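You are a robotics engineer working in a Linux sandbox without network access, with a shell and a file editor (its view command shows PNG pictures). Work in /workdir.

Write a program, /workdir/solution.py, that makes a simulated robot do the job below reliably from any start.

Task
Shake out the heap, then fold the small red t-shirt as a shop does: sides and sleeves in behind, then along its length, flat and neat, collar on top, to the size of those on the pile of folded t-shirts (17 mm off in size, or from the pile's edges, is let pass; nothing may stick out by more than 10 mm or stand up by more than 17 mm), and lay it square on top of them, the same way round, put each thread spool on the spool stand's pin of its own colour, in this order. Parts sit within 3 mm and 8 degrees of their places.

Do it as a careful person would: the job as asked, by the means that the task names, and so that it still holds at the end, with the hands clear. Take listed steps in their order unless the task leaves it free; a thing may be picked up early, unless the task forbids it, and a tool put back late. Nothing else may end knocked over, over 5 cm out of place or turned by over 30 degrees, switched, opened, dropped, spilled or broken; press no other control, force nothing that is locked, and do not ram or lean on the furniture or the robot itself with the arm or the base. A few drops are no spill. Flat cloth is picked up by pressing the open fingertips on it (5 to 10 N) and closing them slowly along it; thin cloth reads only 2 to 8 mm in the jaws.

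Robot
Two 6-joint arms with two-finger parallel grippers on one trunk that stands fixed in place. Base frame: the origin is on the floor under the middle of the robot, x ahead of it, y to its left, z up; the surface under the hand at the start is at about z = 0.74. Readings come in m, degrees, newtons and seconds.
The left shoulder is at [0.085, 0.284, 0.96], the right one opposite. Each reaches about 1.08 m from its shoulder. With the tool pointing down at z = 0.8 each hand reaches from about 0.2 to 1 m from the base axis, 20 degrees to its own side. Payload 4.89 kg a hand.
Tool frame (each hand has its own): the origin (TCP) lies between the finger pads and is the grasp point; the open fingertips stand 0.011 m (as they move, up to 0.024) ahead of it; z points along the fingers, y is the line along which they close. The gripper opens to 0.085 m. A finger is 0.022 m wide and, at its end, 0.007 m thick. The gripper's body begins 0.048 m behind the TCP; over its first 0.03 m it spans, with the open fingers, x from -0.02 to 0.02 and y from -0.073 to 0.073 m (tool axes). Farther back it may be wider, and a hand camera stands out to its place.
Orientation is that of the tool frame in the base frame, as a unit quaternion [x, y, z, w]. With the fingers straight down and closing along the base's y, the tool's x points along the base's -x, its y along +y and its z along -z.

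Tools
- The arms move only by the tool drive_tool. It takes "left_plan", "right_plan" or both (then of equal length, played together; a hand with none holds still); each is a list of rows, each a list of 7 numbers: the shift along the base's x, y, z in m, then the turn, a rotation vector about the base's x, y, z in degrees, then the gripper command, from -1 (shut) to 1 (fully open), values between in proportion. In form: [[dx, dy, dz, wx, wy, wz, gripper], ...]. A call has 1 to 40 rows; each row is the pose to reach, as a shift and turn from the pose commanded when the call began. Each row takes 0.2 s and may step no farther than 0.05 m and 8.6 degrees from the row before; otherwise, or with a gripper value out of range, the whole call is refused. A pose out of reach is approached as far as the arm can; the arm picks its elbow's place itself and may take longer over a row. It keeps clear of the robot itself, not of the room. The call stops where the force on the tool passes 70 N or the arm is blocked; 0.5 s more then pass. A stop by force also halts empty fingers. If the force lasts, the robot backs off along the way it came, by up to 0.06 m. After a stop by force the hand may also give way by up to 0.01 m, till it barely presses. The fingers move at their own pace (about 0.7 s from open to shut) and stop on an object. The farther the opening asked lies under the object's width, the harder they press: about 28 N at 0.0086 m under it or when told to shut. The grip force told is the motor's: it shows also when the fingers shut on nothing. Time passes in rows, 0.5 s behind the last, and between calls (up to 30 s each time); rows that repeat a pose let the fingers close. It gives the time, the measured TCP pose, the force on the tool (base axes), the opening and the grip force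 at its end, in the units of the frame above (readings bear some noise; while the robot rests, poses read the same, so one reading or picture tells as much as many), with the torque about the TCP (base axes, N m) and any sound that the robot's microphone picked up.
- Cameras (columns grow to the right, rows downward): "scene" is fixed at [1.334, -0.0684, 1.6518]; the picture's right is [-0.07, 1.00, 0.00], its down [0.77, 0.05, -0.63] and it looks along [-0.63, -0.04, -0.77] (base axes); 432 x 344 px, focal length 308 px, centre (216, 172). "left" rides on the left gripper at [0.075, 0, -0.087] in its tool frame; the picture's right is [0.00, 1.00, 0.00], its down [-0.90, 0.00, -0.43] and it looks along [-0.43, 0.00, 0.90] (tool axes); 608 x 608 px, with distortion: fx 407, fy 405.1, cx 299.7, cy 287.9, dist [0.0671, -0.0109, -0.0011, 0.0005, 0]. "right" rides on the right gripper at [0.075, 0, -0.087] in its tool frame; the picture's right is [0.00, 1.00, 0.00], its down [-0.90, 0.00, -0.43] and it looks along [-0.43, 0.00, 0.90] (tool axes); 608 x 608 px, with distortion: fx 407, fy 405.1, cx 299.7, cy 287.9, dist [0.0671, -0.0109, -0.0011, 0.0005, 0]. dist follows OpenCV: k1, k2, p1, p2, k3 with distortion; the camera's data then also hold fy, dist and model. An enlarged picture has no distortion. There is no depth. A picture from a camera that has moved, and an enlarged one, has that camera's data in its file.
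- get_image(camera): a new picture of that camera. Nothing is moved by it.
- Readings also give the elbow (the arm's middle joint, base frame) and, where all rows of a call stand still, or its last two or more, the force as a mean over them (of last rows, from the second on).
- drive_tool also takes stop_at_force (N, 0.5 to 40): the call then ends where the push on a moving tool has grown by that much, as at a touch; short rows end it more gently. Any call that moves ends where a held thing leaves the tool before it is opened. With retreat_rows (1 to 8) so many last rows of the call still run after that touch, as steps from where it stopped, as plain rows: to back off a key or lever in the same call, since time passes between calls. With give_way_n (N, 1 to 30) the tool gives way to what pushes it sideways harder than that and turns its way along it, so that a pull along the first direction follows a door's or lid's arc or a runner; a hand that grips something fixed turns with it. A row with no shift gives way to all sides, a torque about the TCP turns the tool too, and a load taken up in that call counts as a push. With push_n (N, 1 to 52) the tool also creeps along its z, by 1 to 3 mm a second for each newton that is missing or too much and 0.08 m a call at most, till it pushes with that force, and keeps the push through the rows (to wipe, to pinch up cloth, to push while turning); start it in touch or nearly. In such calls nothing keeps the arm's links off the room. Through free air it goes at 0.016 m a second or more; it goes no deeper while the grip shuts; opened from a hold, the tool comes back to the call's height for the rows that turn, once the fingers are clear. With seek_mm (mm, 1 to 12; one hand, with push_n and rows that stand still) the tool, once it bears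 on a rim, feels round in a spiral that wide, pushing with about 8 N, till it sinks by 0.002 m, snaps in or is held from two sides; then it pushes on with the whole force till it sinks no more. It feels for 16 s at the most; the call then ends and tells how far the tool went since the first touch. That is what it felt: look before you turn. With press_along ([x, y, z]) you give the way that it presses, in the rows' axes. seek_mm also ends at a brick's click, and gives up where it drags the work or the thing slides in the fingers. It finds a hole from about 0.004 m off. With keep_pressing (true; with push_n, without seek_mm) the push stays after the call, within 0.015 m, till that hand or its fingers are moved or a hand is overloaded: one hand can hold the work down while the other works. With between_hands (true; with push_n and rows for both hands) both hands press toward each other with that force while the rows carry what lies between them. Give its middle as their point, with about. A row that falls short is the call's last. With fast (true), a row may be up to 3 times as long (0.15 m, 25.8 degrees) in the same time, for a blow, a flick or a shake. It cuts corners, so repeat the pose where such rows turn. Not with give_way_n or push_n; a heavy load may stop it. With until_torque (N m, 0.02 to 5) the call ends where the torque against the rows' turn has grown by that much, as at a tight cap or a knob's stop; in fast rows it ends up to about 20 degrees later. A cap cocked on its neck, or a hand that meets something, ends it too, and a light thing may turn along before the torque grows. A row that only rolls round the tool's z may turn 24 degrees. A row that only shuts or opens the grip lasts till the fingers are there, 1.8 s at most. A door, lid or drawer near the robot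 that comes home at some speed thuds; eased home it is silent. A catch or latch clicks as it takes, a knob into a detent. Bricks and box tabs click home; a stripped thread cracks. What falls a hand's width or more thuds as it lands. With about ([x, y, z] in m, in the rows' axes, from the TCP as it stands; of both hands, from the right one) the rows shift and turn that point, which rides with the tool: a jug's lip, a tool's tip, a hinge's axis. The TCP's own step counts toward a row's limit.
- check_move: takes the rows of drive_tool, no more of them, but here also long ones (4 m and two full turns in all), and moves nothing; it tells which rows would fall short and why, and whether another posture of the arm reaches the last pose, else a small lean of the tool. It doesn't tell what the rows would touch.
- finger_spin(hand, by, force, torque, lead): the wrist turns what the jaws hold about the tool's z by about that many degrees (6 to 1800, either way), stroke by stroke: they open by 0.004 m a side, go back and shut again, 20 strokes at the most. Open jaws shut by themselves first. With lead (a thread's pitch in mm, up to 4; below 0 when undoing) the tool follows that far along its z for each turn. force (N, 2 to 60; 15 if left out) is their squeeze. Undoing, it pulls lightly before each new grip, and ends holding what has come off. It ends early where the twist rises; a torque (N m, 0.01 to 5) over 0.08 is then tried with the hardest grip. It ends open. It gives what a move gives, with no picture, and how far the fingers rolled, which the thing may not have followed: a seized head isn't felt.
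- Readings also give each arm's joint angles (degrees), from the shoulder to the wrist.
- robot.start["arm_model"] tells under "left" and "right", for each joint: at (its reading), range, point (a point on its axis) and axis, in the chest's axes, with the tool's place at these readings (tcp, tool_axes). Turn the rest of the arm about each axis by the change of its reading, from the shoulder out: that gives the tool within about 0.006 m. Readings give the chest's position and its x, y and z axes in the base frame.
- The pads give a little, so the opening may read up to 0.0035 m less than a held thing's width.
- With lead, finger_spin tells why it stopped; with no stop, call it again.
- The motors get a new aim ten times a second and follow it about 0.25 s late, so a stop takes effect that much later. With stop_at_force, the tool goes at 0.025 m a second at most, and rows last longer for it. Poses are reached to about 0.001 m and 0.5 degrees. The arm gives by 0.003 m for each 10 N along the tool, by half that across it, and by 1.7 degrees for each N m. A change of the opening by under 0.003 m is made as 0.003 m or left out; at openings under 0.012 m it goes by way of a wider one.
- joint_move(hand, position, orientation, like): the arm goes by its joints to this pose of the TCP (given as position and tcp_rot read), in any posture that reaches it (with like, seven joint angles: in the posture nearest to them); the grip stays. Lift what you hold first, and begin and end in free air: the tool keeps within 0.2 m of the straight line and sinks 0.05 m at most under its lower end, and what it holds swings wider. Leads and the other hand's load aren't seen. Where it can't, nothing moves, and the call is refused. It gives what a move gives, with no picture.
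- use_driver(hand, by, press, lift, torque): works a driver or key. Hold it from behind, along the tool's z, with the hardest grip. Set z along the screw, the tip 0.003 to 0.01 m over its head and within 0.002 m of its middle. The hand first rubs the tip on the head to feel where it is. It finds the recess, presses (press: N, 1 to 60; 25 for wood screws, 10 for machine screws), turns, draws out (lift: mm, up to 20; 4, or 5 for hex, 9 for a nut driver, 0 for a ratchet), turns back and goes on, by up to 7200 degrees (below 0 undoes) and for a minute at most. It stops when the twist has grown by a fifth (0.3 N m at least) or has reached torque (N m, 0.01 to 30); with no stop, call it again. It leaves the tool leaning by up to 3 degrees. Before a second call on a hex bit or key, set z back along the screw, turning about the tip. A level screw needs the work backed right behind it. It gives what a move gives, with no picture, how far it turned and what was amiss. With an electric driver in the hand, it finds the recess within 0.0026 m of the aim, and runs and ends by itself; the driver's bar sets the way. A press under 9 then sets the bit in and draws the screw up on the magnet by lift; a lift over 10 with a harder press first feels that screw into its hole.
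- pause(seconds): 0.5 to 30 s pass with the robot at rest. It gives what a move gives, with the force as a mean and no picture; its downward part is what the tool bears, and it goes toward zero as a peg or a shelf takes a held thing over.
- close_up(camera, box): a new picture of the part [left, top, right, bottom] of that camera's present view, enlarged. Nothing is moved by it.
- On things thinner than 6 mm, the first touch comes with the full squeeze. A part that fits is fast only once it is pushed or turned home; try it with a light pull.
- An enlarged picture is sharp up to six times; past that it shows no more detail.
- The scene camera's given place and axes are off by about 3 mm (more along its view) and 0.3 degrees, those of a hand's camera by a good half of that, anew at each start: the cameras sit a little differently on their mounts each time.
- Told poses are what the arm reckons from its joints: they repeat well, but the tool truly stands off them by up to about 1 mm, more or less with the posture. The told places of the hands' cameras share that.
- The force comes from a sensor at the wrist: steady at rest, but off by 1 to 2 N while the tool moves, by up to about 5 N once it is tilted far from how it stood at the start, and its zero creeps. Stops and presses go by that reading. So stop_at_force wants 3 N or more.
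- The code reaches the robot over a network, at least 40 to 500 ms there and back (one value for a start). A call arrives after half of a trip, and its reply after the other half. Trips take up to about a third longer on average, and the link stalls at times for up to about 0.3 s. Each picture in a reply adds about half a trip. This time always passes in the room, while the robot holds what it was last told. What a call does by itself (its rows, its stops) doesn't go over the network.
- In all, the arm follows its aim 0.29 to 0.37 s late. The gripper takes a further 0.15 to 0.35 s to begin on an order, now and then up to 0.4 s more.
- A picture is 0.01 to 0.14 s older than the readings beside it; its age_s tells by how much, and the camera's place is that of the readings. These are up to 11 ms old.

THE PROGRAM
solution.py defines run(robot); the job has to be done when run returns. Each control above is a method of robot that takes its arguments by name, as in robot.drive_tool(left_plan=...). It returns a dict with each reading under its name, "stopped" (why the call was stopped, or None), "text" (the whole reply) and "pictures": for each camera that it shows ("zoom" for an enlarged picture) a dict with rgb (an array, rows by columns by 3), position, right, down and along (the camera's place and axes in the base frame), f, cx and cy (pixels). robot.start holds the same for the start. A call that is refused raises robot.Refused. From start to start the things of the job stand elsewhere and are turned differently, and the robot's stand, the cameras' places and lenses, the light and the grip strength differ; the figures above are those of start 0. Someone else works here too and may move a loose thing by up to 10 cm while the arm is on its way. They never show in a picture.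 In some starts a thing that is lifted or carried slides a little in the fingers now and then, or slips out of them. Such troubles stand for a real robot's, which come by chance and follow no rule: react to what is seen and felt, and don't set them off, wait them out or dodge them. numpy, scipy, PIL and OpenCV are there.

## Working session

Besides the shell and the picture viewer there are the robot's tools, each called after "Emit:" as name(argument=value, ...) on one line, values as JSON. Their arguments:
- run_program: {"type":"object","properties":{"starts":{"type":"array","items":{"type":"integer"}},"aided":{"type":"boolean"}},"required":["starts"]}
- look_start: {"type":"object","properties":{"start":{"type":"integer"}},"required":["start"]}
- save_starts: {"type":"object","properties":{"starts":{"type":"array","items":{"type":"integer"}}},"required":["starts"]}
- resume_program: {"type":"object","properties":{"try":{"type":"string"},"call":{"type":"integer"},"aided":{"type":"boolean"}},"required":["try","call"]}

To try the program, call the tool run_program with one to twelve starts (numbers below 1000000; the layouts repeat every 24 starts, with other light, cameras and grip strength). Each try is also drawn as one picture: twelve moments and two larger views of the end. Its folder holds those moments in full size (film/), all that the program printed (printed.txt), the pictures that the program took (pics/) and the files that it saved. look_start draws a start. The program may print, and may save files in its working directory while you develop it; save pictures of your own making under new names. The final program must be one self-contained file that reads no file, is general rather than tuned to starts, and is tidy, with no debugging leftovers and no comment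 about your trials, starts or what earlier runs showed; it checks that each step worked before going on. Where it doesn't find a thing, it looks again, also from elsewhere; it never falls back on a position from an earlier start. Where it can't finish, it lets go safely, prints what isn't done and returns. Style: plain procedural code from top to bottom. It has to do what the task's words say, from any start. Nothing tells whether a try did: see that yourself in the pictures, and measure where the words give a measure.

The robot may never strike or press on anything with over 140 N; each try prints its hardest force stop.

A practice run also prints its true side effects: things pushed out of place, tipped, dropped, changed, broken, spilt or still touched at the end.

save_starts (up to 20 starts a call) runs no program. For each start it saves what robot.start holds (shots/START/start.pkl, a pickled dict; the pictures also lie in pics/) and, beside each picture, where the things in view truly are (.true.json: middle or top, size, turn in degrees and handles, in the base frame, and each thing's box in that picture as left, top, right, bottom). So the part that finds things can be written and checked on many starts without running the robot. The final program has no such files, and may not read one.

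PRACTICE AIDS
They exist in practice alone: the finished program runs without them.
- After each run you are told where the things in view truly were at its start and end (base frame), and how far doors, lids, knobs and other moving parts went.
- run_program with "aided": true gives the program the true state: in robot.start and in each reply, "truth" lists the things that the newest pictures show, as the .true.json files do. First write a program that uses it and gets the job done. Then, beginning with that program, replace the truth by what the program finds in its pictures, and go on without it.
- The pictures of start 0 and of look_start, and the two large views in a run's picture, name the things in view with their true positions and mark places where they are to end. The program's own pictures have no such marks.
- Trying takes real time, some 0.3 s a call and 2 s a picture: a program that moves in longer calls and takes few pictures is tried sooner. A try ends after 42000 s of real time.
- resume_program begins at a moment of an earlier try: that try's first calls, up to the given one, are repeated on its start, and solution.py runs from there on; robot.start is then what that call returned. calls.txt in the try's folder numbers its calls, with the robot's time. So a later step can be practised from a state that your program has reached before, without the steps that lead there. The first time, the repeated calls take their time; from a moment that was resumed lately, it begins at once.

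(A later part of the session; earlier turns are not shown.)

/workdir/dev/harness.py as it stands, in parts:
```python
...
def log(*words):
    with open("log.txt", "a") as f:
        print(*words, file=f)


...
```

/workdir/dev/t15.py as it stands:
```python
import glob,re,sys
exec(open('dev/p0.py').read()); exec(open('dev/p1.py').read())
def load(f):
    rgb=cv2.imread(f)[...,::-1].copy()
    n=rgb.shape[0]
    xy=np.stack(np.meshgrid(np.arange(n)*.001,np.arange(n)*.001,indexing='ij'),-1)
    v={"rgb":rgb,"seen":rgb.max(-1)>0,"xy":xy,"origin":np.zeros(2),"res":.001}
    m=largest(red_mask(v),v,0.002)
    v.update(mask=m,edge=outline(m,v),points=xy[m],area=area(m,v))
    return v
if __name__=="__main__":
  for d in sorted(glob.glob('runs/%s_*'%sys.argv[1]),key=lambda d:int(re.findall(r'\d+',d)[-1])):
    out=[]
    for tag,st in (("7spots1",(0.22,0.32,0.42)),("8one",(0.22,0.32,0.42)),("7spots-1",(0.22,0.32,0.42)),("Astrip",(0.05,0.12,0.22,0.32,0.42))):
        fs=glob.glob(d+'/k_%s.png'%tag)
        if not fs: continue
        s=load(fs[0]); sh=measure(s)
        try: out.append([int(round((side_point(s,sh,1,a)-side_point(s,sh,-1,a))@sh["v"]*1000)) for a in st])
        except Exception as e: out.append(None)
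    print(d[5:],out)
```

Emit:
run_program(starts=[0,1,2,3,4,5,7,8,9,10,13,20], aided=true)

```text
start 0: the program ran to its end; ended at 776 s after 293 calls; force stops 0; side effects: none; picture: runs/023_start0/film.png
truly, at the start (base frame, m): small red t-shirt middle [0.994, -0.391, 0.772], its own corners (two of the hem, then the upper outer ends) [[0.917, -0.371, 0.741], [0.988, -0.386, 0.741], [1.011, -0.5, 0.741], [0.964, -0.301, 0.741]], the middle of its top edge [1.067, -0.438, 0.745], 21% lying open; red thread spool middle [0.55, 0.305, 0.767], turned 8.0 degrees; orange thread spool middle [0.67, 0.172, 0.752], turned 2.0 degrees; yellow thread spool middle [0.623, 0.346, 0.767], turned 90.0 degrees; green thread spool middle [0.582, 0.228, 0.767], turned 85.0 degrees; blue thread spool middle [0.568, 0.346, 0.767], turned 90.0 degrees; purple thread spool middle [0.677, 0.346, 0.767], turned 90.0 degrees; black thread spool middle [0.623, 0.29, 0.767], turned 90.0 degrees; grey sewing board middle [0.705, 0.29, 0.744], turned -90.0 degrees; spool stand middle [0.797, 0.29, 0.77], turned -90.0 degrees
truly, at the end (base frame, m): small red t-shirt middle [0.614, -0.134, 0.747], its own corners (two of the hem, then the upper outer ends) [[0.495, -0.014, 0.742], [0.669, -0.04, 0.758], [0.559, -0.342, 0.751], [0.806, -0.078, 0.742]], the middle of its top edge [0.694, -0.295, 0.742], 56% lying open; red thread spool middle [0.55, 0.305, 0.767], turned 8.0 degrees; orange thread spool middle [0.67, 0.172, 0.752], turned 2.0 degrees; yellow thread spool middle [0.623, 0.346, 0.767], turned 90.0 degrees; green thread spool middle [0.582, 0.228, 0.767], turned 85.0 degrees; blue thread spool middle [0.568, 0.346, 0.767], turned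 90.0 degrees; purple thread spool middle [0.677, 0.346, 0.767], turned 90.0 degrees; black thread spool middle [0.623, 0.29, 0.767], turned 90.0 degrees; folded t-shirt middle [0.664, -0.461, 0.771], turned -90.0 degrees; grey sewing board middle [0.705, 0.29, 0.744], turned -90.0 degrees; folded t-shirt middle [0.674, -0.455, 0.75], turned -92.0 degrees
Not done: the red shirt folded on the pile, the spools on their pins (the shirt could not be spread out).

start 1: the program ran to its end; ended at 722 s after 259 calls; force stops 0; side effects: none; picture: runs/023_start1/film.png
truly, at the start (base frame, m): small red t-shirt middle [0.898, -0.492, 0.772], its own corners (two of the hem, then the upper outer ends) [[0.82, -0.473, 0.741], [0.892, -0.487, 0.741], [0.916, -0.601, 0.741], [0.867, -0.402, 0.741]], the middle of its top edge [0.971, -0.538, 0.745], 21% lying open; red thread spool middle [0.468, 0.19, 0.767], turned 90.0 degrees; orange thread spool middle [0.621, 0.071, 0.758], turned -118.0 degrees; yellow thread spool middle [0.495, 0.262, 0.767], turned -133.0 degrees; green thread spool middle [0.449, 0.131, 0.767], turned 104.0 degrees; blue thread spool middle [0.445, 0.26, 0.767], turned -49.0 degrees; purple thread spool middle [0.577, 0.246, 0.767], turned 90.0 degrees; black thread spool middle [0.512, 0.16, 0.767], turned 68.0 degrees; spool stand middle [0.697, 0.19, 0.77], turned -90.0 degrees; grey sewing board middle [0.605, 0.19, 0.744], turned -90.0 degrees; folded t-shirt middle [0.537, -0.536, 0.771], turned -103.0 degrees; folded t-shirt middle [0.547, -0.537, 0.75], turned -105.0 degrees
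truly, at the end (base frame, m): small red t-shirt middle [0.595, -0.231, 0.755], its own corners (two of the hem, then the upper outer ends) [[0.744, -0.231, 0.742], [0.779, -0.093, 0.745], [0.718, -0.273, 0.741], [0.444, -0.38, 0.741]], the middle of its top edge [0.485, -0.316, 0.743], 36% lying open; red thread spool middle [0.468, 0.19, 0.767], turned 90.0 degrees; orange thread spool middle [0.621, 0.071, 0.758], turned -118.0 degrees; yellow thread spool middle [0.495, 0.262, 0.767], turned -133.0 degrees; green thread spool middle [0.449, 0.131, 0.767], turned 104.0 degrees; blue thread spool middle [0.445, 0.26, 0.767], turned -49.0 degrees; purple thread spool middle [0.577, 0.246, 0.767], turned 90.0 degrees; black thread spool middle [0.512, 0.16, 0.767], turned 68.0 degrees; folded t-shirt middle [0.54, -0.538, 0.771], turned -104.0 degrees; grey sewing board middle [0.605, 0.19, 0.744], turned -90.0 degrees; folded t-shirt middle [0.549, -0.539, 0.75], turned -107.0 degrees; spool stand middle [0.697, 0.19, 0.77], turned -90.0 degrees
Not done: the red shirt folded on the pile, the spools on their pins (the shirt could not be spread out).

start 2: the program ran to its end; ended at 652 s after 268 calls; force stops 0; side effects: none; picture: runs/023_start2/film.png
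truly, at the start (base frame, m): small red t-shirt middle [0.798, -0.351, 0.772], its own corners (two of the hem, then the upper outer ends) [[0.724, -0.322, 0.741], [0.794, -0.345, 0.741], [0.803, -0.461, 0.741], [0.78, -0.258, 0.741]], the middle of its top edge [0.866, -0.406, 0.745], 20% lying open; red thread spool middle [0.346, 0.407, 0.767], turned -92.0 degrees; orange thread spool middle [0.477, 0.334, 0.767], turned 90.0 degrees; yellow thread spool middle [0.423, 0.446, 0.767], turned 90.0 degrees; green thread spool middle [0.311, 0.328, 0.752], turned -89.0 degrees; blue thread spool middle [0.345, 0.495, 0.752], turned 12.0 degrees; purple thread spool middle [0.477, 0.446, 0.767], turned 90.0 degrees; black thread spool middle [0.455, 0.378, 0.767], turned 111.0 degrees; spool stand middle [0.597, 0.39, 0.77], turned -90.0 degrees; grey sewing board middle [0.505, 0.39, 0.744], turned -90.0 degrees
truly, at the end (base frame, m): small red t-shirt middle [0.482, -0.357, 0.794], its own corners (two of the hem, then the upper outer ends) [[0.578, -0.322, 0.786], [0.559, -0.411, 0.796], [0.527, -0.314, 0.797], [0.521, -0.427, 0.797]], the middle of its top edge [0.589, -0.366, 0.783], 27% lying open; red thread spool middle [0.339, 0.382, 0.767], turned -86.0 degrees; orange thread spool middle [0.475, 0.321, 0.767], turned 94.0 degrees; yellow thread spool middle [0.413, 0.427, 0.767], turned 94.0 degrees; green thread spool middle [0.311, 0.328, 0.752], turned -89.0 degrees; blue thread spool middle [0.345, 0.495, 0.752], turned 12.0 degrees; purple thread spool middle [0.467, 0.432, 0.767], turned 94.0 degrees; black thread spool middle [0.45, 0.363, 0.767], turned 115.0 degrees; grey sewing board middle [0.5, 0.379, 0.744], turned -87.0 degrees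; spool stand middle [0.592, 0.385, 0.77], turned -86.0 degrees; folded t-shirt middle [0.493, -0.361, 0.771], turned -95.0 degrees; folded t-shirt middle [0.502, -0.363, 0.75], turned -98.0 degrees
Done.

start 3: the program ran to its end; ended at 238 s after 97 calls; force stops 0; side effects: none; picture: runs/023_start3/film.png
truly, at the start (base frame, m): small red t-shirt middle [1.033, -0.452, 0.772], its own corners (two of the hem, then the upper outer ends) [[0.956, -0.433, 0.741], [1.027, -0.447, 0.741], [1.051, -0.561, 0.741], [1.003, -0.362, 0.741]], the middle of its top edge [1.106, -0.498, 0.745], 20% lying open; red thread spool middle [0.618, 0.34, 0.767], turned 90.0 degrees; orange thread spool middle [0.7, 0.211, 0.758], turned -24.0 degrees; yellow thread spool middle [0.687, 0.417, 0.767], turned -72.0 degrees; green thread spool middle [0.578, 0.25, 0.758], turned -122.0 degrees; blue thread spool middle [0.618, 0.396, 0.767], turned 90.0 degrees; purple thread spool middle [0.727, 0.396, 0.767], turned 90.0 degrees; black thread spool middle [0.673, 0.34, 0.767], turned 90.0 degrees; grey sewing board middle [0.755, 0.34, 0.744], turned -90.0 degrees; spool stand middle [0.847, 0.34, 0.77], turned -90.0 degrees; folded t-shirt middle [0.771, -0.403, 0.771], turned -81.0 degrees; folded t-shirt middle [0.782, -0.391, 0.75], turned -83.0 degrees
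truly, at the end (base frame, m): small red t-shirt middle [0.72, -0.082, 0.745], its own corners (two of the hem, then the upper outer ends) [[0.945, 0.076, 0.752], [0.945, -0.242, 0.747], [0.607, -0.324, 0.741], [0.632, 0.137, 0.759]], the middle of its top edge [0.591, -0.093, 0.742], 90% lying open; red thread spool middle [0.618, 0.34, 0.767], turned 90.0 degrees; orange thread spool middle [0.7, 0.211, 0.758], turned -24.0 degrees; yellow thread spool middle [0.687, 0.417, 0.767], turned -72.0 degrees; green thread spool middle [0.578, 0.25, 0.758], turned -122.0 degrees; blue thread spool middle [0.618, 0.396, 0.767], turned 90.0 degrees; purple thread spool middle [0.727, 0.396, 0.767], turned 90.0 degrees; black thread spool middle [0.673, 0.34, 0.767], turned 90.0 degrees; grey sewing board middle [0.755, 0.34, 0.744], turned -90.0 degrees
Not done: the red shirt folded on the pile, the spools on their pins (the shirt does not lie flat).

start 4: the program ran to its end; ended at 764 s after 270 calls; force stops 0; side effects: none; picture: runs/023_start4/film.png
truly, at the start (base frame, m): small red t-shirt middle [0.877, -0.44, 0.772], its own corners (two of the hem, then the upper outer ends) [[0.798, -0.43, 0.741], [0.871, -0.436, 0.741], [0.907, -0.547, 0.741], [0.837, -0.354, 0.741]], the middle of its top edge [0.955, -0.478, 0.745], 21% lying open; red thread spool middle [0.449, 0.214, 0.767], turned 82.0 degrees; orange thread spool middle [0.523, 0.13, 0.758], turned 138.0 degrees; yellow thread spool middle [0.523, 0.361, 0.752], turned -173.0 degrees; green thread spool middle [0.448, 0.169, 0.767], turned 11.0 degrees; blue thread spool middle [0.489, 0.345, 0.752], turned 171.0 degrees; purple thread spool middle [0.577, 0.296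, 0.767], turned 90.0 degrees; black thread spool middle [0.507, 0.205, 0.767], turned 9.0 degrees; grey sewing board middle [0.605, 0.24, 0.744], turned -90.0 degrees; spool stand middle [0.697, 0.24, 0.77], turned -90.0 degrees; folded t-shirt middle [0.559, -0.503, 0.771], turned -100.0 degrees; folded t-shirt middle [0.569, -0.506, 0.75], turned -102.0 degrees
truly, at the end (base frame, m): small red t-shirt middle [0.558, -0.141, 0.746], its own corners (two of the hem, then the upper outer ends) [[0.777, -0.005, 0.746], [0.755, -0.304, 0.744], [0.42, -0.352, 0.755], [0.495, 0.096, 0.746]], the middle of its top edge [0.499, -0.126, 0.746], 78% lying open; red thread spool middle [0.449, 0.214, 0.767], turned 82.0 degrees; orange thread spool middle [0.523, 0.13, 0.758], turned 138.0 degrees; yellow thread spool middle [0.523, 0.361, 0.752], turned -173.0 degrees; green thread spool middle [0.448, 0.169, 0.767], turned 11.0 degrees; blue thread spool middle [0.489, 0.345, 0.752], turned 171.0 degrees; purple thread spool middle [0.577, 0.296, 0.767], turned 90.0 degrees; black thread spool middle [0.507, 0.205, 0.767], turned 9.0 degrees; folded t-shirt middle [0.559, -0.503, 0.771], turned -100.0 degrees; grey sewing board middle [0.605, 0.24, 0.744], turned -90.0 degrees; folded t-shirt middle [0.569, -0.506, 0.75], turned -102.0 degrees; spool stand middle [0.697, 0.24, 0.77], turned -90.0 degrees
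Not done: the red shirt folded on the pile, the spools on their pins (the shirt could not be spread out).

start 5: the program ran to its end; ended at 686 s after 269 calls; force stops 0; side effects: none; picture: runs/023_start5/film.png
truly, at the start (base frame, m): small red t-shirt middle [0.797, -0.331, 0.772], its own corners (two of the hem, then the upper outer ends) [[0.72, -0.311, 0.741], [0.791, -0.326, 0.741], [0.814, -0.44, 0.741], [0.767, -0.241, 0.741]], the middle of its top edge [0.87, -0.378, 0.745], 21% lying open; red thread spool middle [0.341, 0.349, 0.767], turned 38.0 degrees; orange thread spool middle [0.475, 0.268, 0.752], turned -11.0 degrees; yellow thread spool middle [0.423, 0.446, 0.767], turned 90.0 degrees; green thread spool middle [0.316, 0.28, 0.752], turned 130.0 degrees; blue thread spool middle [0.345, 0.465, 0.767], turned -18.0 degrees; purple thread spool middle [0.477, 0.446, 0.767], turned 90.0 degrees; black thread spool middle [0.423, 0.39, 0.767], turned 90.0 degrees; spool stand middle [0.597, 0.39, 0.77], turned -90.0 degrees; grey sewing board middle [0.505, 0.39, 0.744], turned -90.0 degrees; folded t-shirt middle [0.52, -0.34, 0.771], turned -81.0 degrees; folded t-shirt middle [0.531, -0.329, 0.75], turned -84.0 degrees
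truly, at the end (base frame, m): small red t-shirt middle [0.472, 0.006, 0.747], its own corners (two of the hem, then the upper outer ends) [[0.407, -0.163, 0.755], [0.482, -0.082, 0.763], [0.351, 0.239, 0.757], [0.681, -0.092, 0.744]], the middle of its top edge [0.573, 0.141, 0.742], 66% lying open; red thread spool middle [0.341, 0.349, 0.767], turned 38.0 degrees; orange thread spool middle [0.475, 0.268, 0.752], turned -11.0 degrees; yellow thread spool middle [0.423, 0.446, 0.767], turned 90.0 degrees; green thread spool middle [0.316, 0.28, 0.752], turned 130.0 degrees; blue thread spool middle [0.345, 0.465, 0.767], turned -18.0 degrees; purple thread spool middle [0.477, 0.446, 0.767], turned 90.0 degrees; black thread spool middle [0.423, 0.39, 0.767], turned 90.0 degrees; grey sewing board middle [0.505, 0.39, 0.744], turned -90.0 degrees; folded t-shirt middle [0.52, -0.34, 0.771], turned -81.0 degrees; spool stand middle [0.597, 0.39, 0.77], turned -90.0 degrees; folded t-shirt middle [0.531, -0.329, 0.75], turned -84.0 degrees
Not done: the red shirt folded on the pile, the spools on their pins (the shirt could not be spread out).

start 7: the program ran to its end; ended at 666 s after 274 calls; force stops 1, the hardest at 70 N; side effects: none; picture: runs/023_start7/film.png
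truly, at the start (base frame, m): small red t-shirt middle [0.772, -0.478, 0.772], its own corners (two of the hem, then the upper outer ends) [[0.693, -0.472, 0.741], [0.766, -0.474, 0.741], [0.808, -0.583, 0.741], [0.728, -0.395, 0.741]], the middle of its top edge [0.852, -0.512, 0.745], 21% lying open; red thread spool middle [0.385, 0.273, 0.767], turned -91.0 degrees; orange thread spool middle [0.554, 0.161, 0.758], turned -13.0 degrees; yellow thread spool middle [0.423, 0.346, 0.767], turned 90.0 degrees; green thread spool middle [0.377, 0.17, 0.752], turned -173.0 degrees; blue thread spool middle [0.346, 0.346, 0.767], turned -46.0 degrees; purple thread spool middle [0.477, 0.405, 0.752], turned 3.0 degrees; black thread spool middle [0.439, 0.275, 0.767], turned 169.0 degrees; spool stand middle [0.597, 0.29, 0.77], turned -90.0 degrees; grey sewing board middle [0.505, 0.29, 0.744], turned -90.0 degrees
truly, at the end (base frame, m): small red t-shirt middle [0.525, -0.076, 0.746], its own corners (two of the hem, then the upper outer ends) [[0.654, -0.23, 0.742], [0.748, -0.043, 0.742], [0.505, 0.106, 0.741], [0.364, -0.26, 0.765]], the middle of its top edge [0.379, 0.004, 0.756], 84% lying open; red thread spool middle [0.385, 0.273, 0.767], turned -91.0 degrees; orange thread spool middle [0.554, 0.161, 0.758], turned -13.0 degrees; yellow thread spool middle [0.423, 0.346, 0.767], turned 90.0 degrees; green thread spool middle [0.377, 0.17, 0.752], turned -173.0 degrees; blue thread spool middle [0.346, 0.346, 0.767], turned -46.0 degrees; purple thread spool middle [0.477, 0.405, 0.752], turned 3.0 degrees; black thread spool middle [0.439, 0.275, 0.767], turned 169.0 degrees; grey sewing board middle [0.505, 0.29, 0.744], turned -90.0 degrees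; spool stand middle [0.597, 0.29, 0.77], turned -90.0 degrees; folded t-shirt middle [0.401, -0.457, 0.771], turned -117.0 degrees; folded t-shirt middle [0.443, -0.455, 0.75], turned -133.0 degrees
Not done: the red shirt folded on the pile, the spools on their pins (the shirt could not be spread out).

start 8: the program ran to its end; ended at 736 s after 252 calls; force stops 0; side effects: none; picture: runs/023_start8/film.png
truly, at the start (base frame, m): small red t-shirt middle [1.026, -0.41, 0.772], its own corners (two of the hem, then the upper outer ends) [[0.951, -0.437, 0.741], [1.019, -0.409, 0.741], [1.101, -0.491, 0.741], [0.952, -0.351, 0.741]], the middle of its top edge [1.113, -0.409, 0.745], 20% lying open; red thread spool middle [0.546, 0.28, 0.767], turned 31.0 degrees; orange thread spool middle [0.682, 0.164, 0.758], turned -25.0 degrees; yellow thread spool middle [0.632, 0.368, 0.767], turned -9.0 degrees; green thread spool middle [0.541, 0.213, 0.767], turned 66.0 degrees; blue thread spool middle [0.564, 0.333, 0.767], turned 93.0 degrees; purple thread spool middle [0.677, 0.346, 0.767], turned 90.0 degrees; black thread spool middle [0.622, 0.269, 0.767], turned 128.0 degrees; grey sewing board middle [0.705, 0.29, 0.744], turned -90.0 degrees; spool stand middle [0.797, 0.29, 0.77], turned -90.0 degrees; folded t-shirt middle [0.666, -0.422, 0.771], turned -107.0 degrees; folded t-shirt middle [0.675, -0.421, 0.75], turned -109.0 degrees
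truly, at the end (base frame, m): small red t-shirt middle [0.662, -0.156, 0.747], its own corners (two of the hem, then the upper outer ends) [[0.878, -0.1, 0.756], [0.891, -0.261, 0.746], [0.597, -0.34, 0.783], [0.555, -0.193, 0.751]], the middle of its top edge [0.51, -0.158, 0.742], 67% lying open; red thread spool middle [0.546, 0.28, 0.767], turned 31.0 degrees; orange thread spool middle [0.682, 0.164, 0.758], turned -25.0 degrees; yellow thread spool middle [0.632, 0.368, 0.767], turned -9.0 degrees; green thread spool middle [0.541, 0.213, 0.767], turned 66.0 degrees; blue thread spool middle [0.564, 0.333, 0.767], turned 93.0 degrees; purple thread spool middle [0.677, 0.346, 0.767], turned 90.0 degrees; black thread spool middle [0.622, 0.269, 0.767], turned 128.0 degrees; folded t-shirt middle [0.666, -0.422, 0.771], turned -107.0 degrees; grey sewing board middle [0.705, 0.29, 0.744], turned -90.0 degrees; folded t-shirt middle [0.675, -0.421, 0.75], turned -109.0 degrees
Not done: the red shirt folded on the pile, the spools on their pins (a side of the shirt is folded badly).

start 9: the program ran to its end; ended at 651 s after 254 calls; force stops 0; side effects: none; picture: runs/023_start9/film.png
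truly, at the start (base frame, m): small red t-shirt middle [0.846, -0.639, 0.772], its own corners (two of the hem, then the upper outer ends) [[0.767, -0.635, 0.741], [0.84, -0.635, 0.741], [0.884, -0.743, 0.741], [0.8, -0.557, 0.741]], the middle of its top edge [0.927, -0.671, 0.745], 21% lying open; red thread spool middle [0.36, 0.137, 0.752], turned 94.0 degrees; orange thread spool middle [0.579, 0.014, 0.758], turned 126.0 degrees; yellow thread spool middle [0.473, 0.196, 0.767], turned 90.0 degrees; green thread spool middle [0.404, 0.089, 0.767], turned -138.0 degrees; blue thread spool middle [0.415, 0.224, 0.767], turned -48.0 degrees; purple thread spool middle [0.527, 0.196, 0.767], turned 90.0 degrees; black thread spool middle [0.484, 0.112, 0.767], turned -101.0 degrees; grey sewing board middle [0.555, 0.14, 0.744], turned -90.0 degrees; spool stand middle [0.647, 0.14, 0.77], turned -90.0 degrees
truly, at the end (base frame, m): small red t-shirt middle [0.508, -0.614, 0.794], its own corners (two of the hem, then the upper outer ends) [[0.575, -0.519, 0.787], [0.638, -0.622, 0.789], [0.517, -0.543, 0.797], [0.549, -0.669, 0.798]], the middle of its top edge [0.61, -0.562, 0.783], 27% lying open; red thread spool middle [0.36, 0.137, 0.752], turned 94.0 degrees; orange thread spool middle [0.579, 0.014, 0.758], turned 126.0 degrees; yellow thread spool middle [0.473, 0.196, 0.767], turned 90.0 degrees; green thread spool middle [0.404, 0.089, 0.767], turned -138.0 degrees; blue thread spool middle [0.415, 0.224, 0.767], turned -48.0 degrees; purple thread spool middle [0.527, 0.196, 0.767], turned 90.0 degrees; black thread spool middle [0.484, 0.112, 0.767], turned -101.0 degrees; folded t-shirt middle [0.513, -0.612, 0.771], turned -65.0 degrees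; grey sewing board middle [0.555, 0.14, 0.744], turned -90.0 degrees; folded t-shirt middle [0.527, -0.602, 0.75], turned -69.0 degrees; spool stand middle [0.647, 0.14, 0.77], turned -90.0 degrees
Not done: the red shirt folded on the pile, the spools on their pins (the shirt does not lie square on the pile).

start 10: the program ran to its end; ended at 709 s after 274 calls; force stops 0; side effects: none; picture: runs/023_start10/film.png
truly, at the start (base frame, m): small red t-shirt middle [0.926, -0.414, 0.772], its own corners (two of the hem, then the upper outer ends) [[0.848, -0.427, 0.741], [0.919, -0.412, 0.741], [0.985, -0.508, 0.741], [0.864, -0.343, 0.741]], the middle of its top edge [1.012, -0.429, 0.745], 21% lying open; red thread spool middle [0.468, 0.34, 0.767], turned 90.0 degrees; orange thread spool middle [0.517, 0.215, 0.758], turned 126.0 degrees; yellow thread spool middle [0.523, 0.455, 0.752], turned -170.0 degrees; green thread spool middle [0.43, 0.222, 0.752], turned -18.0 degrees; blue thread spool middle [0.481, 0.398, 0.767], turned -97.0 degrees; purple thread spool middle [0.577, 0.396, 0.767], turned 90.0 degrees; black thread spool middle [0.514, 0.29, 0.767], turned -142.0 degrees; grey sewing board middle [0.605, 0.34, 0.744], turned -90.0 degrees; spool stand middle [0.697, 0.34, 0.77], turned -90.0 degrees; folded t-shirt middle [0.577, -0.367, 0.771], turned -82.0 degrees; folded t-shirt middle [0.589, -0.357, 0.75], turned -85.0 degrees
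truly, at the end (base frame, m): small red t-shirt middle [0.567, -0.366, 0.794], its own corners (two of the hem, then the upper outer ends) [[0.663, -0.324, 0.783], [0.674, -0.377, 0.787], [0.569, -0.317, 0.793], [0.616, -0.421, 0.795]], the middle of its top edge [0.68, -0.359, 0.783], 27% lying open; red thread spool middle [0.468, 0.34, 0.767], turned 90.0 degrees; orange thread spool middle [0.517, 0.215, 0.758], turned 126.0 degrees; yellow thread spool middle [0.523, 0.455, 0.752], turned -170.0 degrees; green thread spool middle [0.43, 0.222, 0.752], turned -18.0 degrees; blue thread spool middle [0.481, 0.398, 0.767], turned -97.0 degrees; purple thread spool middle [0.577, 0.396, 0.767], turned 90.0 degrees; black thread spool middle [0.514, 0.29, 0.767], turned -142.0 degrees; folded t-shirt middle [0.568, -0.363, 0.771], turned -82.0 degrees; grey sewing board middle [0.605, 0.34, 0.744], turned -90.0 degrees; folded t-shirt middle [0.588, -0.356, 0.75], turned -85.0 degrees; spool stand middle [0.697, 0.34, 0.77], turned -90.0 degrees
Done.

start 13: the program ran to its end; ended at 742 s after 257 calls; force stops 0; side effects: none; picture: runs/023_start13/film.png
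truly, at the start (base frame, m): small red t-shirt middle [0.929, -0.276, 0.772], its own corners (two of the hem, then the upper outer ends) [[0.851, -0.262, 0.741], [0.923, -0.271, 0.741], [0.954, -0.384, 0.741], [0.894, -0.189, 0.741]], the middle of its top edge [1.006, -0.318, 0.745], 21% lying open; red thread spool middle [0.528, 0.39, 0.767], turned 23.0 degrees; orange thread spool middle [0.627, 0.334, 0.767], turned 90.0 degrees; yellow thread spool middle [0.588, 0.466, 0.767], turned 94.0 degrees; green thread spool middle [0.518, 0.334, 0.767], turned 90.0 degrees; blue thread spool middle [0.456, 0.467, 0.752], turned 97.0 degrees; purple thread spool middle [0.627, 0.446, 0.767], turned 90.0 degrees; black thread spool middle [0.573, 0.39, 0.767], turned 90.0 degrees; grey sewing board middle [0.655, 0.39, 0.744], turned -90.0 degrees; spool stand middle [0.747, 0.39, 0.77], turned -90.0 degrees; folded t-shirt middle [0.655, -0.317, 0.771], turned -119.0 degrees; folded t-shirt middle [0.663, -0.314, 0.75], turned -122.0 degrees
truly, at the end (base frame, m): small red t-shirt middle [0.6, 0.026, 0.745], its own corners (two of the hem, then the upper outer ends) [[0.803, 0.206, 0.743], [0.831, -0.097, 0.754], [0.486, -0.099, 0.75], [0.47, 0.242, 0.741]], the middle of its top edge [0.462, -0.018, 0.742], 85% lying open; red thread spool middle [0.528, 0.39, 0.767], turned 23.0 degrees; orange thread spool middle [0.627, 0.334, 0.767], turned 90.0 degrees; yellow thread spool middle [0.588, 0.466, 0.767], turned 94.0 degrees; green thread spool middle [0.518, 0.334, 0.767], turned 90.0 degrees; blue thread spool middle [0.456, 0.467, 0.752], turned 97.0 degrees; purple thread spool middle [0.627, 0.446, 0.767], turned 90.0 degrees; black thread spool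 middle [0.573, 0.39, 0.767], turned 90.0 degrees; grey sewing board middle [0.655, 0.39, 0.744], turned -90.0 degrees; folded t-shirt middle [0.655, -0.317, 0.771], turned -119.0 degrees; folded t-shirt middle [0.663, -0.314, 0.75], turned -122.0 degrees; spool stand middle [0.747, 0.39, 0.77], turned -90.0 degrees
Not done: the red shirt folded on the pile, the spools on their pins (the shirt does not lie flat).

start 20: the program ran to its end; ended at 703 s after 275 calls; force stops 0; side effects: none; picture: runs/023_start20/film.png
truly, at the start (base frame, m): small red t-shirt middle [0.741, -0.751, 0.772], its own corners (two of the hem, then the upper outer ends) [[0.667, -0.779, 0.741], [0.734, -0.75, 0.741], [0.818, -0.831, 0.741], [0.666, -0.694, 0.741]], the middle of its top edge [0.828, -0.748, 0.745], 21% lying open; red thread spool middle [0.318, 0.04, 0.767], turned 90.0 degrees; orange thread spool middle [0.506, -0.071, 0.758], turned -130.0 degrees; yellow thread spool middle [0.373, 0.096, 0.767], turned 90.0 degrees; green thread spool middle [0.291, -0.012, 0.767], turned 158.0 degrees; blue thread spool middle [0.311, 0.109, 0.767], turned -151.0 degrees; purple thread spool middle [0.427, 0.096, 0.767], turned 90.0 degrees; black thread spool middle [0.407, 0.048, 0.767], turned -8.0 degrees; spool stand middle [0.547, 0.04, 0.77], turned -90.0 degrees; grey sewing board middle [0.455, 0.04, 0.744], turned -90.0 degrees; folded t-shirt middle [0.39, -0.686, 0.771], turned -76.0 degrees; folded t-shirt middle [0.4, -0.673, 0.75], turned -79.0 degrees
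truly, at the end (base frame, m): small red t-shirt middle [0.384, -0.69, 0.794], its own corners (two of the hem, then the upper outer ends) [[0.471, -0.597, 0.783], [0.52, -0.741, 0.778], [0.397, -0.646, 0.797], [0.398, -0.744, 0.798]], the middle of its top edge [0.488, -0.663, 0.783], 27% lying open; red thread spool middle [0.318, 0.04, 0.767], turned 90.0 degrees; orange thread spool middle [0.506, -0.071, 0.758], turned -130.0 degrees; yellow thread spool middle [0.373, 0.096, 0.767], turned 90.0 degrees; green thread spool middle [0.291, -0.012, 0.767], turned 158.0 degrees; blue thread spool middle [0.311, 0.109, 0.767], turned -151.0 degrees; purple thread spool middle [0.427, 0.096, 0.767], turned 90.0 degrees; black thread spool middle [0.407, 0.048, 0.767], turned -8.0 degrees; folded t-shirt middle [0.39, -0.686, 0.771], turned -76.0 degrees; folded t-shirt middle [0.4, -0.673, 0.75], turned -79.0 degrees; grey sewing board middle [0.455, 0.04, 0.744], turned -90.0 degrees; spool stand middle [0.547, 0.04, 0.77], turned -90.0 degrees
Not done: the red shirt folded on the pile, the spools on their pins (the shirt has not the pile's size).
```

```bash
cd /workdir; cat > dev/sum.sh <<'E'
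cd /workdir; python3 - "$@" <<'P'
import sys,glob,re
for d in sorted(glob.glob('runs/%s_*'%sys.argv[1]),key=lambda d:int(re.findall(r'\d+',d)[-1])):
    out=[]
    for l in open(d+'/log.txt'):
        l=re.sub(r'\s+',' ',l.strip())
        if l.startswith('STEPS'): out.append(''.join(w[0].upper() if w=='heaped' else w[0] for w in re.findall(r"'(\w+)'",l)))
        elif l.startswith('packet'): n=[float(x) for x in re.findall(r'-?\d+\.?\d*(?:e-?\+?\d+)?',l)]; out.append('pk%dx%d'%(n[0]*1000,n[1]*1000))
        elif l.startswith('SPOILED'): out.append('!'+l[8:].replace('the shirt ','')[:34])
        elif l.startswith('PUSH'): out.append('push')
        elif l.startswith('GOOD'): out.append('GOOD')
        elif l.startswith('VARIANT'): out.append(l[8:60])
        elif l.startswith('RESULT'):
            m=re.search(r'size \[ ?(\d+)\.? +(\d+)\.?\] over (\[.*?\]) creases (\d+)',l); out.append('%sx%s%sc%s'%(m[1],m[2],m[3].replace(' ',''),m[4]))
    print(re.findall(r'\d+',d)[-1],' '.join(out))
P
E
sh dev/sum.sh 023; python3 dev/t15.py 023
```

```text
0 Hdhl pk220x180 233x183[10,9,13,-2]c24 234x182[8,10,13,-3]c0 push 235x182[8,10,14,-2]c1 push 234x182[8,11,14,-1]c2 push 234x182[8,11,14,-1]c5 push 234x182[8,10,14,-1]c0 !does not lie square on the pile !in spread slipped out of the finge !in spread slipped out of the finge HhHdhhhlhhhhHdh
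1 Hdhl pk223x176 227x175[0,9,2,-3]c0 232x176[6,10,5,-4]c0 GOOD !forced Hhhhhdhhdhhdhhd
2 Hdhl pk224x183 231x189[3,5,3,-3]c0 231x183[5,6,3,-1]c0 GOOD !forced Hhhhlhhlh pk221x182 230x190[1,8,7,1]c0 233x188[2,11,5,3]c0 push 232x188[3,8,6,1]c0 GOOD
3 Hdhl !a side of is folded badly !in spread lies out of the right ha lH !does not lie flat
4 Hdhl pk223x179 226x177[5,4,4,-5]c0 230x174[10,3,0,-5]c0 GOOD !forced Hhhhhlhhhhhhhhh
5 Hdhl pk217x174 222x176[-3,9,2,-4]c0 225x176[3,8,3,-3]c0 GOOD !forced Hhhhhlhhhhlhhhh
7 Hdhl pk233x179 219x176[11,-2,-3,-3]c2 214x179[11,-6,1,-3]c5 push 223x175[4,10,1,-1]c26 !does not lie square on the pile !in spread the fingers did not get  !in spread slipped out of the finge HhhhhdHdHdhdhhh
8 Hdhl pk223x180 229x174[4,8,0,-2]c0 227x174[5,6,1,-2]c0 GOOD !forced Hhhhhhhhhlh !a side of is folded badly
9 Hdhl pk225x178 231x178[6,8,1,-1]c1 228x179[5,8,2,0]c11 GOOD !forced Hhhhhhl pk222x174 230x182[11,3,4,-1]c1 232x184[14,3,6,0]c11 push 231x184[5,10,5,1]c16 !does not lie square on the pile
10 Hdhl pk229x183 234x186[7,2,0,-4]c0 232x184[6,4,1,-4]c7 GOOD !forced Hhhhhhlhl pk223x180 235x192[11,-4,-1,5]c0 229x182[11,-1,-3,6]c0 push 229x183[5,5,-4,8]c0 push 229x183[5,5,2,2]c0 GOOD
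13 Hdhl pk214x180 226x176[4,5,0,-1]c0 231x176[8,6,0,-1]c0 GOOD !forced !in spread slipped out of the finge HhHdhhhhhlhlh !does not lie flat
20 Hdhl pk220x178 225x183[-6,4,0,-5]c0 231x188[-3,5,1,-4]c0 GOOD !forced Hhhhhlhl pk227x188 234x197[7,0,5,6]c0 230x202[6,-1,7,8]c0 !has not the pile's size
023_start0 [[323, 326, 325], [244, 247, 245], [248, 250, 249], [174, 173, 173, 174, 170]]
023_start1 [[327, 326, 326], [242, 241, 241], [249, 249, 247], [173, 174, 172, 170, 164]]
023_start2 [[323, 322, 323], [247, 246, 240], [247, 247, 245], [178, 178, 177, 177, 176]]
023_start3 [[325, 326, 325]]
023_start4 [[326, 326, 315], [235, 235, 221], [241, 238, 227], [175, 175, 169, 169, 164]]
023_start5 [[323, 325, 323], [240, 241, 233], [249, 247, 240], [172, 173, 170, 167, 159]]
023_start7 [[327, 327, 324], [232, 230, 222], [238, 231, 228], [179, 179, 174, 168, 165]]
023_start8 [[318, 316, 315], [242, 244, 240], [249, 251, 245], [174, 174, 172, 171, 164]]
023_start9 [[327, 320, 317], [241, 236, 233], [249, 248, 242], [169, 171, 171, 170, 167]]
023_start10 [[321, 321, 317], [240, 242, 230], [248, 248, 243], [177, 179, 173, 172, 167]]
023_start13 [[323, 323, 323], [246, 243, 241], [250, 250, 246], [178, 177, 176, 172, 164]]
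023_start20 [[320, 319, 317], [242, 247, 244], [250, 251, 251], [184, 185, 181, 182, 180]]
```

```bash
cd /workdir; python3 - <<'E'
import glob,re,cv2,numpy as np
ims=[]
for d in sorted(glob.glob('runs/023_*'),key=lambda d:int(re.findall(r'\d+',d)[-1])):
    fs=sorted(glob.glob(d+'/k_s*.png'))
    for i,f in enumerate(fs):
        if 'stack' in f and (i+1==len(fs) or 'stack' not in fs[i+1]):
            im=cv2.resize(cv2.imread(f),(330,330),interpolation=cv2.INTER_AREA); cv2.putText(im,d[14:]+' '+f[-12:-4],(3,15),0,0.5,(0,255,255),1); ims.append(im)
while len(ims)%5: ims.append(ims[0]*0)
cv2.imwrite('view/m.png',np.vstack([np.hstack(ims[i:i+5]) for i in range(0,len(ims),5)]))
E
grep -v TRUTH runs/023_start3/log.txt | sed -n '40,200p' | grep -v "get_image" | cut -c1-200 | head -70
```

```text
held {'left': (0.0025, 3.4), 'right': (0.0025, 3.0)}
#33 drive_tool t=72.0 real=65 rows=11 l[0.608, 0.0786, 1.1924] w=0.0025 F=[0.3, 0.0, 0.0] r[0.6076, -0.1967, 1.1932] w=0.0025 F=[-0.6, 0.3, -0.3] 
#34 drive_tool t=75.0 real=49 rows=7 l[0.4701, 0.079, 1.0339] w=0.0025 F=[0.1, -1.1, -0.2] r[0.4698, -0.1962, 1.0338] w=0.0025 F=[-0.2, -0.1, 0.0] 
#35 drive_tool t=77.6 real=43 rows=8 l[0.9597, 0.085, 0.7786] w=0.0025 F=[-0.2, 0.3, 1.5] r[0.9619, -0.1999, 0.7772] w=0.0025 F=[0.1, 0.3, -0.4] 
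#36 drive_tool t=79.7 real=31 rows=4 l[0.9871, 0.0844, 0.8424] w=0.0165 F=[0.0, -0.3, 1.7] r[0.9887, -0.1996, 0.8402] w=0.0165 F=[-0.1, 0.1, -0.4] 
#37 drive_tool t=83.6 real=5 rows=15 l[0.4496, 0.3889, 1.0494] w=0.0853 F=[0.6, -0.4, 0.3] r[0.7197, -0.0982, 1.2078] w=0.0853 F=[-0.2, 0.2, -0.7] 
flat? [0.148 0.445 0.325 2.31  3.545 0.246 0.23 ]
STEPS ['heaped', 'dragged', 'hung', 'laid']
#39 drive_tool t=87.9 real=3 rows=12 l[0.6328, 0.0773, 0.8645] w=0.0300 F=[0.0, 0.0, 0.1] r[0.6404, -0.2362, 0.8644] w=0.0305 F=[-0.2, -0.2, 0.0] 
#40 drive_tool t=89.6 real=13 rows=5 l[0.6328, 0.0774, 0.7656] w=0.0300 F=[0.4, 0.3, 3.4] r[0.6413, -0.2364, 0.7656] w=0.0305 F=[-0.4, 0.1, 3.2] 
#41 drive_tool t=92.4 real=55 rows=2 l[0.633, 0.0775, 0.7663] w=0.0025 F=[0.8, -0.1, 3.9] r[0.6411, -0.2368, 0.7664] w=0.0027 F=[0.4, 0.1, 2.7] 
held {'left': (0.0025, 3.9), 'right': (0.0027, 2.7)}
#42 drive_tool t=97.5 real=106 rows=18 l[0.6111, 0.0791, 0.7769] w=0.0025 F=[-0.3, -0.7, 1.6] r[0.6188, -0.2403, 0.7784] w=0.0025 F=[0.1, 0.1, 0.0] 
#43 drive_tool t=100.4 real=31 rows=4 l[0.5865, 0.0774, 0.8441] w=0.0165 F=[-0.3, -0.1, 0.9] r[0.5948, -0.242, 0.844] w=0.0155 F=[-0.1, -0.2, -0.2] 
#44 drive_tool t=104.9 real=3 rows=15 l[0.451, 0.389, 1.0498] w=0.0853 F=[0.3, -0.3, 0.7] r[0.7228, -0.1197, 1.2105] w=0.0853 F=[0.0, -0.5, 0.0] 
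flat? [0.15  0.443 0.326 1.192 2.956 0.245 0.249]
shape left [0.4427 0.3257 1.1924 2.9563 0.1502] collar [ 0.005 -0.021] cuff {'left': [0.109, 0.245], 'right': [0.119, -0.249]}
#46 drive_tool t=109.1 real=3 rows=11 l[0.8847, 0.2403, 1.0] w=0.0853 F=[0.2, -0.7, 0.3] r[0.6714, 0.1529, 0.8441] w=0.0280 F=[-0.2, 0.2, 0.0] 
#47 drive_tool t=110.0 real=1 rows=1 r[0.6715, 0.1529, 0.8441] w=0.0280 F=[-0.1, 0.2, 0.0] 
#48 drive_tool t=111.8 real=15 rows=5 r[0.6723, 0.1527, 0.7661] w=0.0280 F=[-0.7, 0.0, 3.1] 
#49 drive_tool t=114.3 real=67 rows=2 r[0.6723, 0.1526, 0.7666] w=0.0025 F=[0.0, -0.9, 2.7] 
held {'right': (0.0025, 2.7)}
#50 drive_tool t=116.1 real=43 rows=5 r[0.6729, 0.0905, 0.816] w=0.0025 F=[0.2, -1.0, -0.1] 
#51 drive_tool t=118.8 real=67 rows=6 l[0.9611, 0.0823, 0.8268] w=0.0280 F=[-0.1, -0.3, 0.9] 
#52 drive_tool t=121.2 real=60 rows=4 l[0.9611, 0.0819, 0.7673] w=0.0280 F=[0.1, 0.4, 4.7] 
#53 drive_tool t=123.1 real=46 rows=2 l[0.9612, 0.0811, 0.7678] w=0.0020 F=[-0.5, -0.3, 3.6] 
held {'left': (0.002, 3.6)}
#54 drive_tool t=124.9 real=36 rows=9 l[0.958, 0.024, 0.8298] w=0.0020 F=[-0.7, -0.2, 1.0] r[0.6749, 0.0297, 0.8899] w=0.0025 F=[0.3, -1.1, -0.3] right hand out of reach, approached as far as the arm 
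#55 drive_tool t=127.0 real=31 rows=4 l[0.9578, -0.0021, 0.8944] w=0.0160 F=[-0.5, -0.3, 1.0] r[0.6744, 0.0051, 0.9565] w=0.0155 F=[-0.3, -0.8, -0.3] 
#56 drive_tool t=128.9 real=2 rows=5 l[0.9609, 0.2002, 0.9448] w=0.0000 F=[0.5, -0.4, 0.6] r[0.6747, 0.014, 0.944] w=0.0000 F=[0.0, -0.2, 0.2] 
#57 drive_tool t=132.4 real=3 rows=13 l[0.4501, 0.3895, 1.0491] w=0.0853 F=[0.3, -0.6, 0.0] r[0.7369, -0.1714, 1.2061] w=0.0853 F=[-0.1, -0.1, -0.1] 
#59 drive_tool t=134.4 real=1 rows=1 l[0.4492, 0.3901, 1.0499] w=0.0853 F=[0.0, -0.5, 0.3] r[0.7349, -0.1371, 1.2084] w=0.0853 F=[-0.1, -0.4, 0.1] 
strip? [0.4444 0.3247 0.2531 0.146 ]
SPOILED a side of the shirt is folded badly
#61 drive_tool t=137.2 real=2 rows=5 l[0.4493, 0.3898, 1.117] w=0.0300 F=[0.4, 0.1, -0.1] r[0.7341, -0.1375, 1.2424] w=0.0295 F=[0.1, -0.2, -0.1] right hand out of reach, approached as far as the arm 
#62 drive_tool t=140.3 real=2 rows=10 l[0.4503, 0.3895, 1.0499] w=0.0853 F=[0.2, 0.0, 0.6] r[0.4495, -0.4008, 1.1] w=0.0848 F=[-0.3, 0.0, -0.1] 
#63 drive_tool t=144.1 real=3 rows=10 l[0.4503, 0.3895, 1.0498] w=0.0853 F=[0.4, 0.0, 0.6] r[0.7229, -0.1056, 1.2121] w=0.0848 F=[0.1, -0.8, -0.6] 
SPOILED in spread the shirt lies out of the right hand's reach
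#65 drive_tool t=147.2 real=2 rows=5 l[0.4501, 0.3895, 1.1168] w=0.0300 F=[-0.2, 0.3, -0.1] r[0.7221, -0.1057, 1.2562] w=0.0305 F=[-0.3, -0.6, -0.3] right hand out of reach, approached as far as the a
#66 drive_tool t=151.1 real=3 rows=10 l[0.45, 0.3895, 1.0498] w=0.0853 F=[-0.1, -0.2, 0.4] r[0.4504, -0.4001, 1.1002] w=0.0853 F=[-0.2, 0.0, 0.1] 
#67 drive_tool t=154.7 real=3 rows=10 l[0.4501, 0.3891, 1.0499] w=0.0853 F=[0.7, 0.1, 0.1] r[0.7235, -0.1053, 1.212] w=0.0853 F=[-0.3, -0.8, -0.3] 
flat? [0.146 0.445 0.325 1.181 1.603 0.183 0.254]
STEPS ['laid', 'heaped']
#69 drive_tool t=159.1 real=4 rows=12 l[0.6385, 0.0816, 0.8632] w=0.0305 F=[0.3, 0.4, 0.2] r[0.6308, -0.2307, 0.8636] w=0.0300 F=[-0.2, -0.4, 0.4] 
#70 drive_tool t=160.8 real=18 rows=5 l[0.6388, 0.0816, 0.7657] w=0.0305 F=[0.3, 0.0, 5.8] r[0.6312, -0.2302, 0.7655] w=0.0300 F=[-1.2, -0.4, 5.4] 
#71 drive_tool t=167.9 real=175 rows=2 l[0.6385, 0.0817, 0.7665] w=0.0040 F=[0.9, -0.1, 3.3] r[0.631, -0.2302, 0.7663] w=0.0027 F=[0.2, -0.2, 3.2] 
held {'left': (0.004, 3.3), 'right': (0.0027, 3.2)}
#72 drive_tool t=172.4 real=112 rows=18 l[0.6161, 0.0848, 0.7774] w=0.0027 F=[0.4, -0.5, 1.8] r[0.6079, -0.234, 0.7782] w=0.0027 F=[-0.5, 0.1, 0.2] 
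#73 drive_tool t=174.3 real=31 rows=4 l[0.5909, 0.0837, 0.8441] w=0.0155 F=[0.2, -0.1, 0.7] r[0.583, -0.2344, 0.8445] w=0.0160 F=[-0.2, -0.1, -0.4] 
#74 drive_tool t=178.2 real=3 rows=15 l[0.4497, 0.3888, 1.0496] w=0.0848 F=[0.8, -0.1, -0.3] r[0.7247, -0.1088, 1.2076] w=0.0853 F=[-0.6, -0.7, -0.2] 
flat? [ 0.141  0.43   0.325 -0.097  0.431  0.203  0.256]
#76 drive_tool t=182.5 real=3 rows=12 l[0.6269, 0.0903, 0.8635] w=0.0305 F=[0.3, 0.0, -0.5] r[0.6102, -0.2294, 0.8645] w=0.0295 F=[-0.5, -0.7, 0.2] 
#77 drive_tool t=184.2 real=15 rows=5 l[0.6278, 0.0902, 0.7655] w=0.0305 F=[0.0, 1.2, 3.8] r[0.61, -0.2301, 0.7656] w=0.0300 F=[-1.0, -0.3, 4.6] 
#78 drive_tool t=186.8 real=59 rows=2 l[0.627, 0.0898, 0.7664] w=0.0027 F=[0.8, -0.1, 2.4] r[0.6104, -0.2296, 0.7663] w=0.0032 F=[-0.5, -0.8, 3.3] 
held {'left': (0.0027, 2.4), 'right': (0.0032, 3.3)}
#79 drive_tool t=192.3 real=127 rows=18 l[0.6051, 0.0919, 0.7769] w=0.0027 F=[-0.6, 0.3, 1.3] r[0.5884, -0.2329, 0.7773] w=0.0032 F=[-0.2, -0.3, 0.3] 
#80 drive_tool t=194.4 real=33 rows=4 l[0.5802, 0.0919, 0.8445] w=0.0160 F=[-0.2, -0.3, 0.1] r[0.5631, -0.2335, 0.8446] w=0.0160 F=[-0.3, -0.5, -0.2] 
#81 drive_tool t=198.2 real=3 rows=15 l[0.4502, 0.3887, 1.0487] w=0.0853 F=[0.7, -0.3, 0.0] r[0.7229, -0.1117, 1.2079] w=0.0853 F=[-0.3, 0.0, 0.1] 
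flat? [ 0.142  0.427  0.326 -0.955 -0.428  0.221  0.255]
#83 drive_tool t=201.8 real=3 rows=12 l[0.6064, 0.0866, 0.8628] w=0.0305 F=[0.9, 0.6, 0.7] r[0.5885, -0.2325, 0.8633] w=0.0305 F=[-0.6, -0.1, 0.2] 
#84 drive_tool t=203.5 real=14 rows=5 l[0.6066, 0.0867, 0.7652] w=0.0305 F=[-0.2, -0.1, 5.6] r[0.5898, -0.2323, 0.7653] w=0.0305 F=[-1.1, -0.8, 5.1] 
#85 drive_tool t=210.6 real=155 rows=2 l[0.6071, 0.0868, 0.7662] w=0.0047 F=[1.6, 0.1, 3.6] r[0.5895, -0.2323, 0.7664] w=0.0032 F=[-0.4, -0.4, 3.0] 
held {'left': (0.0047, 3.6), 'right': (0.0032, 3.0)}
#86 drive_tool t=215.0 real=98 rows=18 l[0.5839, 0.0906, 0.7771] w=0.0032 F=[-0.2, -0.5, 1.6] r[0.5662, -0.2352, 0.7776] w=0.0032 F=[0.1, 0.0, -0.2] 
#87 drive_tool t=217.3 real=45 rows=4 l[0.5595, 0.0909, 0.8441] w=0.0160 F=[0.1, -0.5, 0.7] r[0.5421, -0.2347, 0.8439] w=0.0165 F=[-0.2, -0.4, -0.4] 
#88 drive_tool t=220.8 real=3 rows=14 l[0.4504, 0.3891, 1.0491] w=0.0853 F=[0.2, 0.0, -0.1] r[0.7075, -0.1157, 1.2081] w=0.0853 F=[-0.9, -0.7, -0.4] 
flat? [ 1.39e-01  4.01e-01  3.25e-01 -1.06e+00 -1.00e-03  2.26e-01  2.55e-01]
SPOILED the shirt does not lie flat
#90 drive_tool t=223.7 real=2 rows=5 l[0.4504, 0.3886, 1.1157] w=0.0305 F=[0.3, 0.2, 0.3] r[0.7065, -0.1164, 1.2661] w=0.0300 F=[-0.7, -0.5, -0.3] right hand out of reach, approached as far as the arm
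#91 drive_tool t=226.8 real=3 rows=10 l[0.45, 0.3893, 1.05] w=0.0853 F=[0.4, 0.4, 0.4] r[0.4503, -0.4012, 1.0992] w=0.0853 F=[-0.3, -0.1, -0.3] 
```

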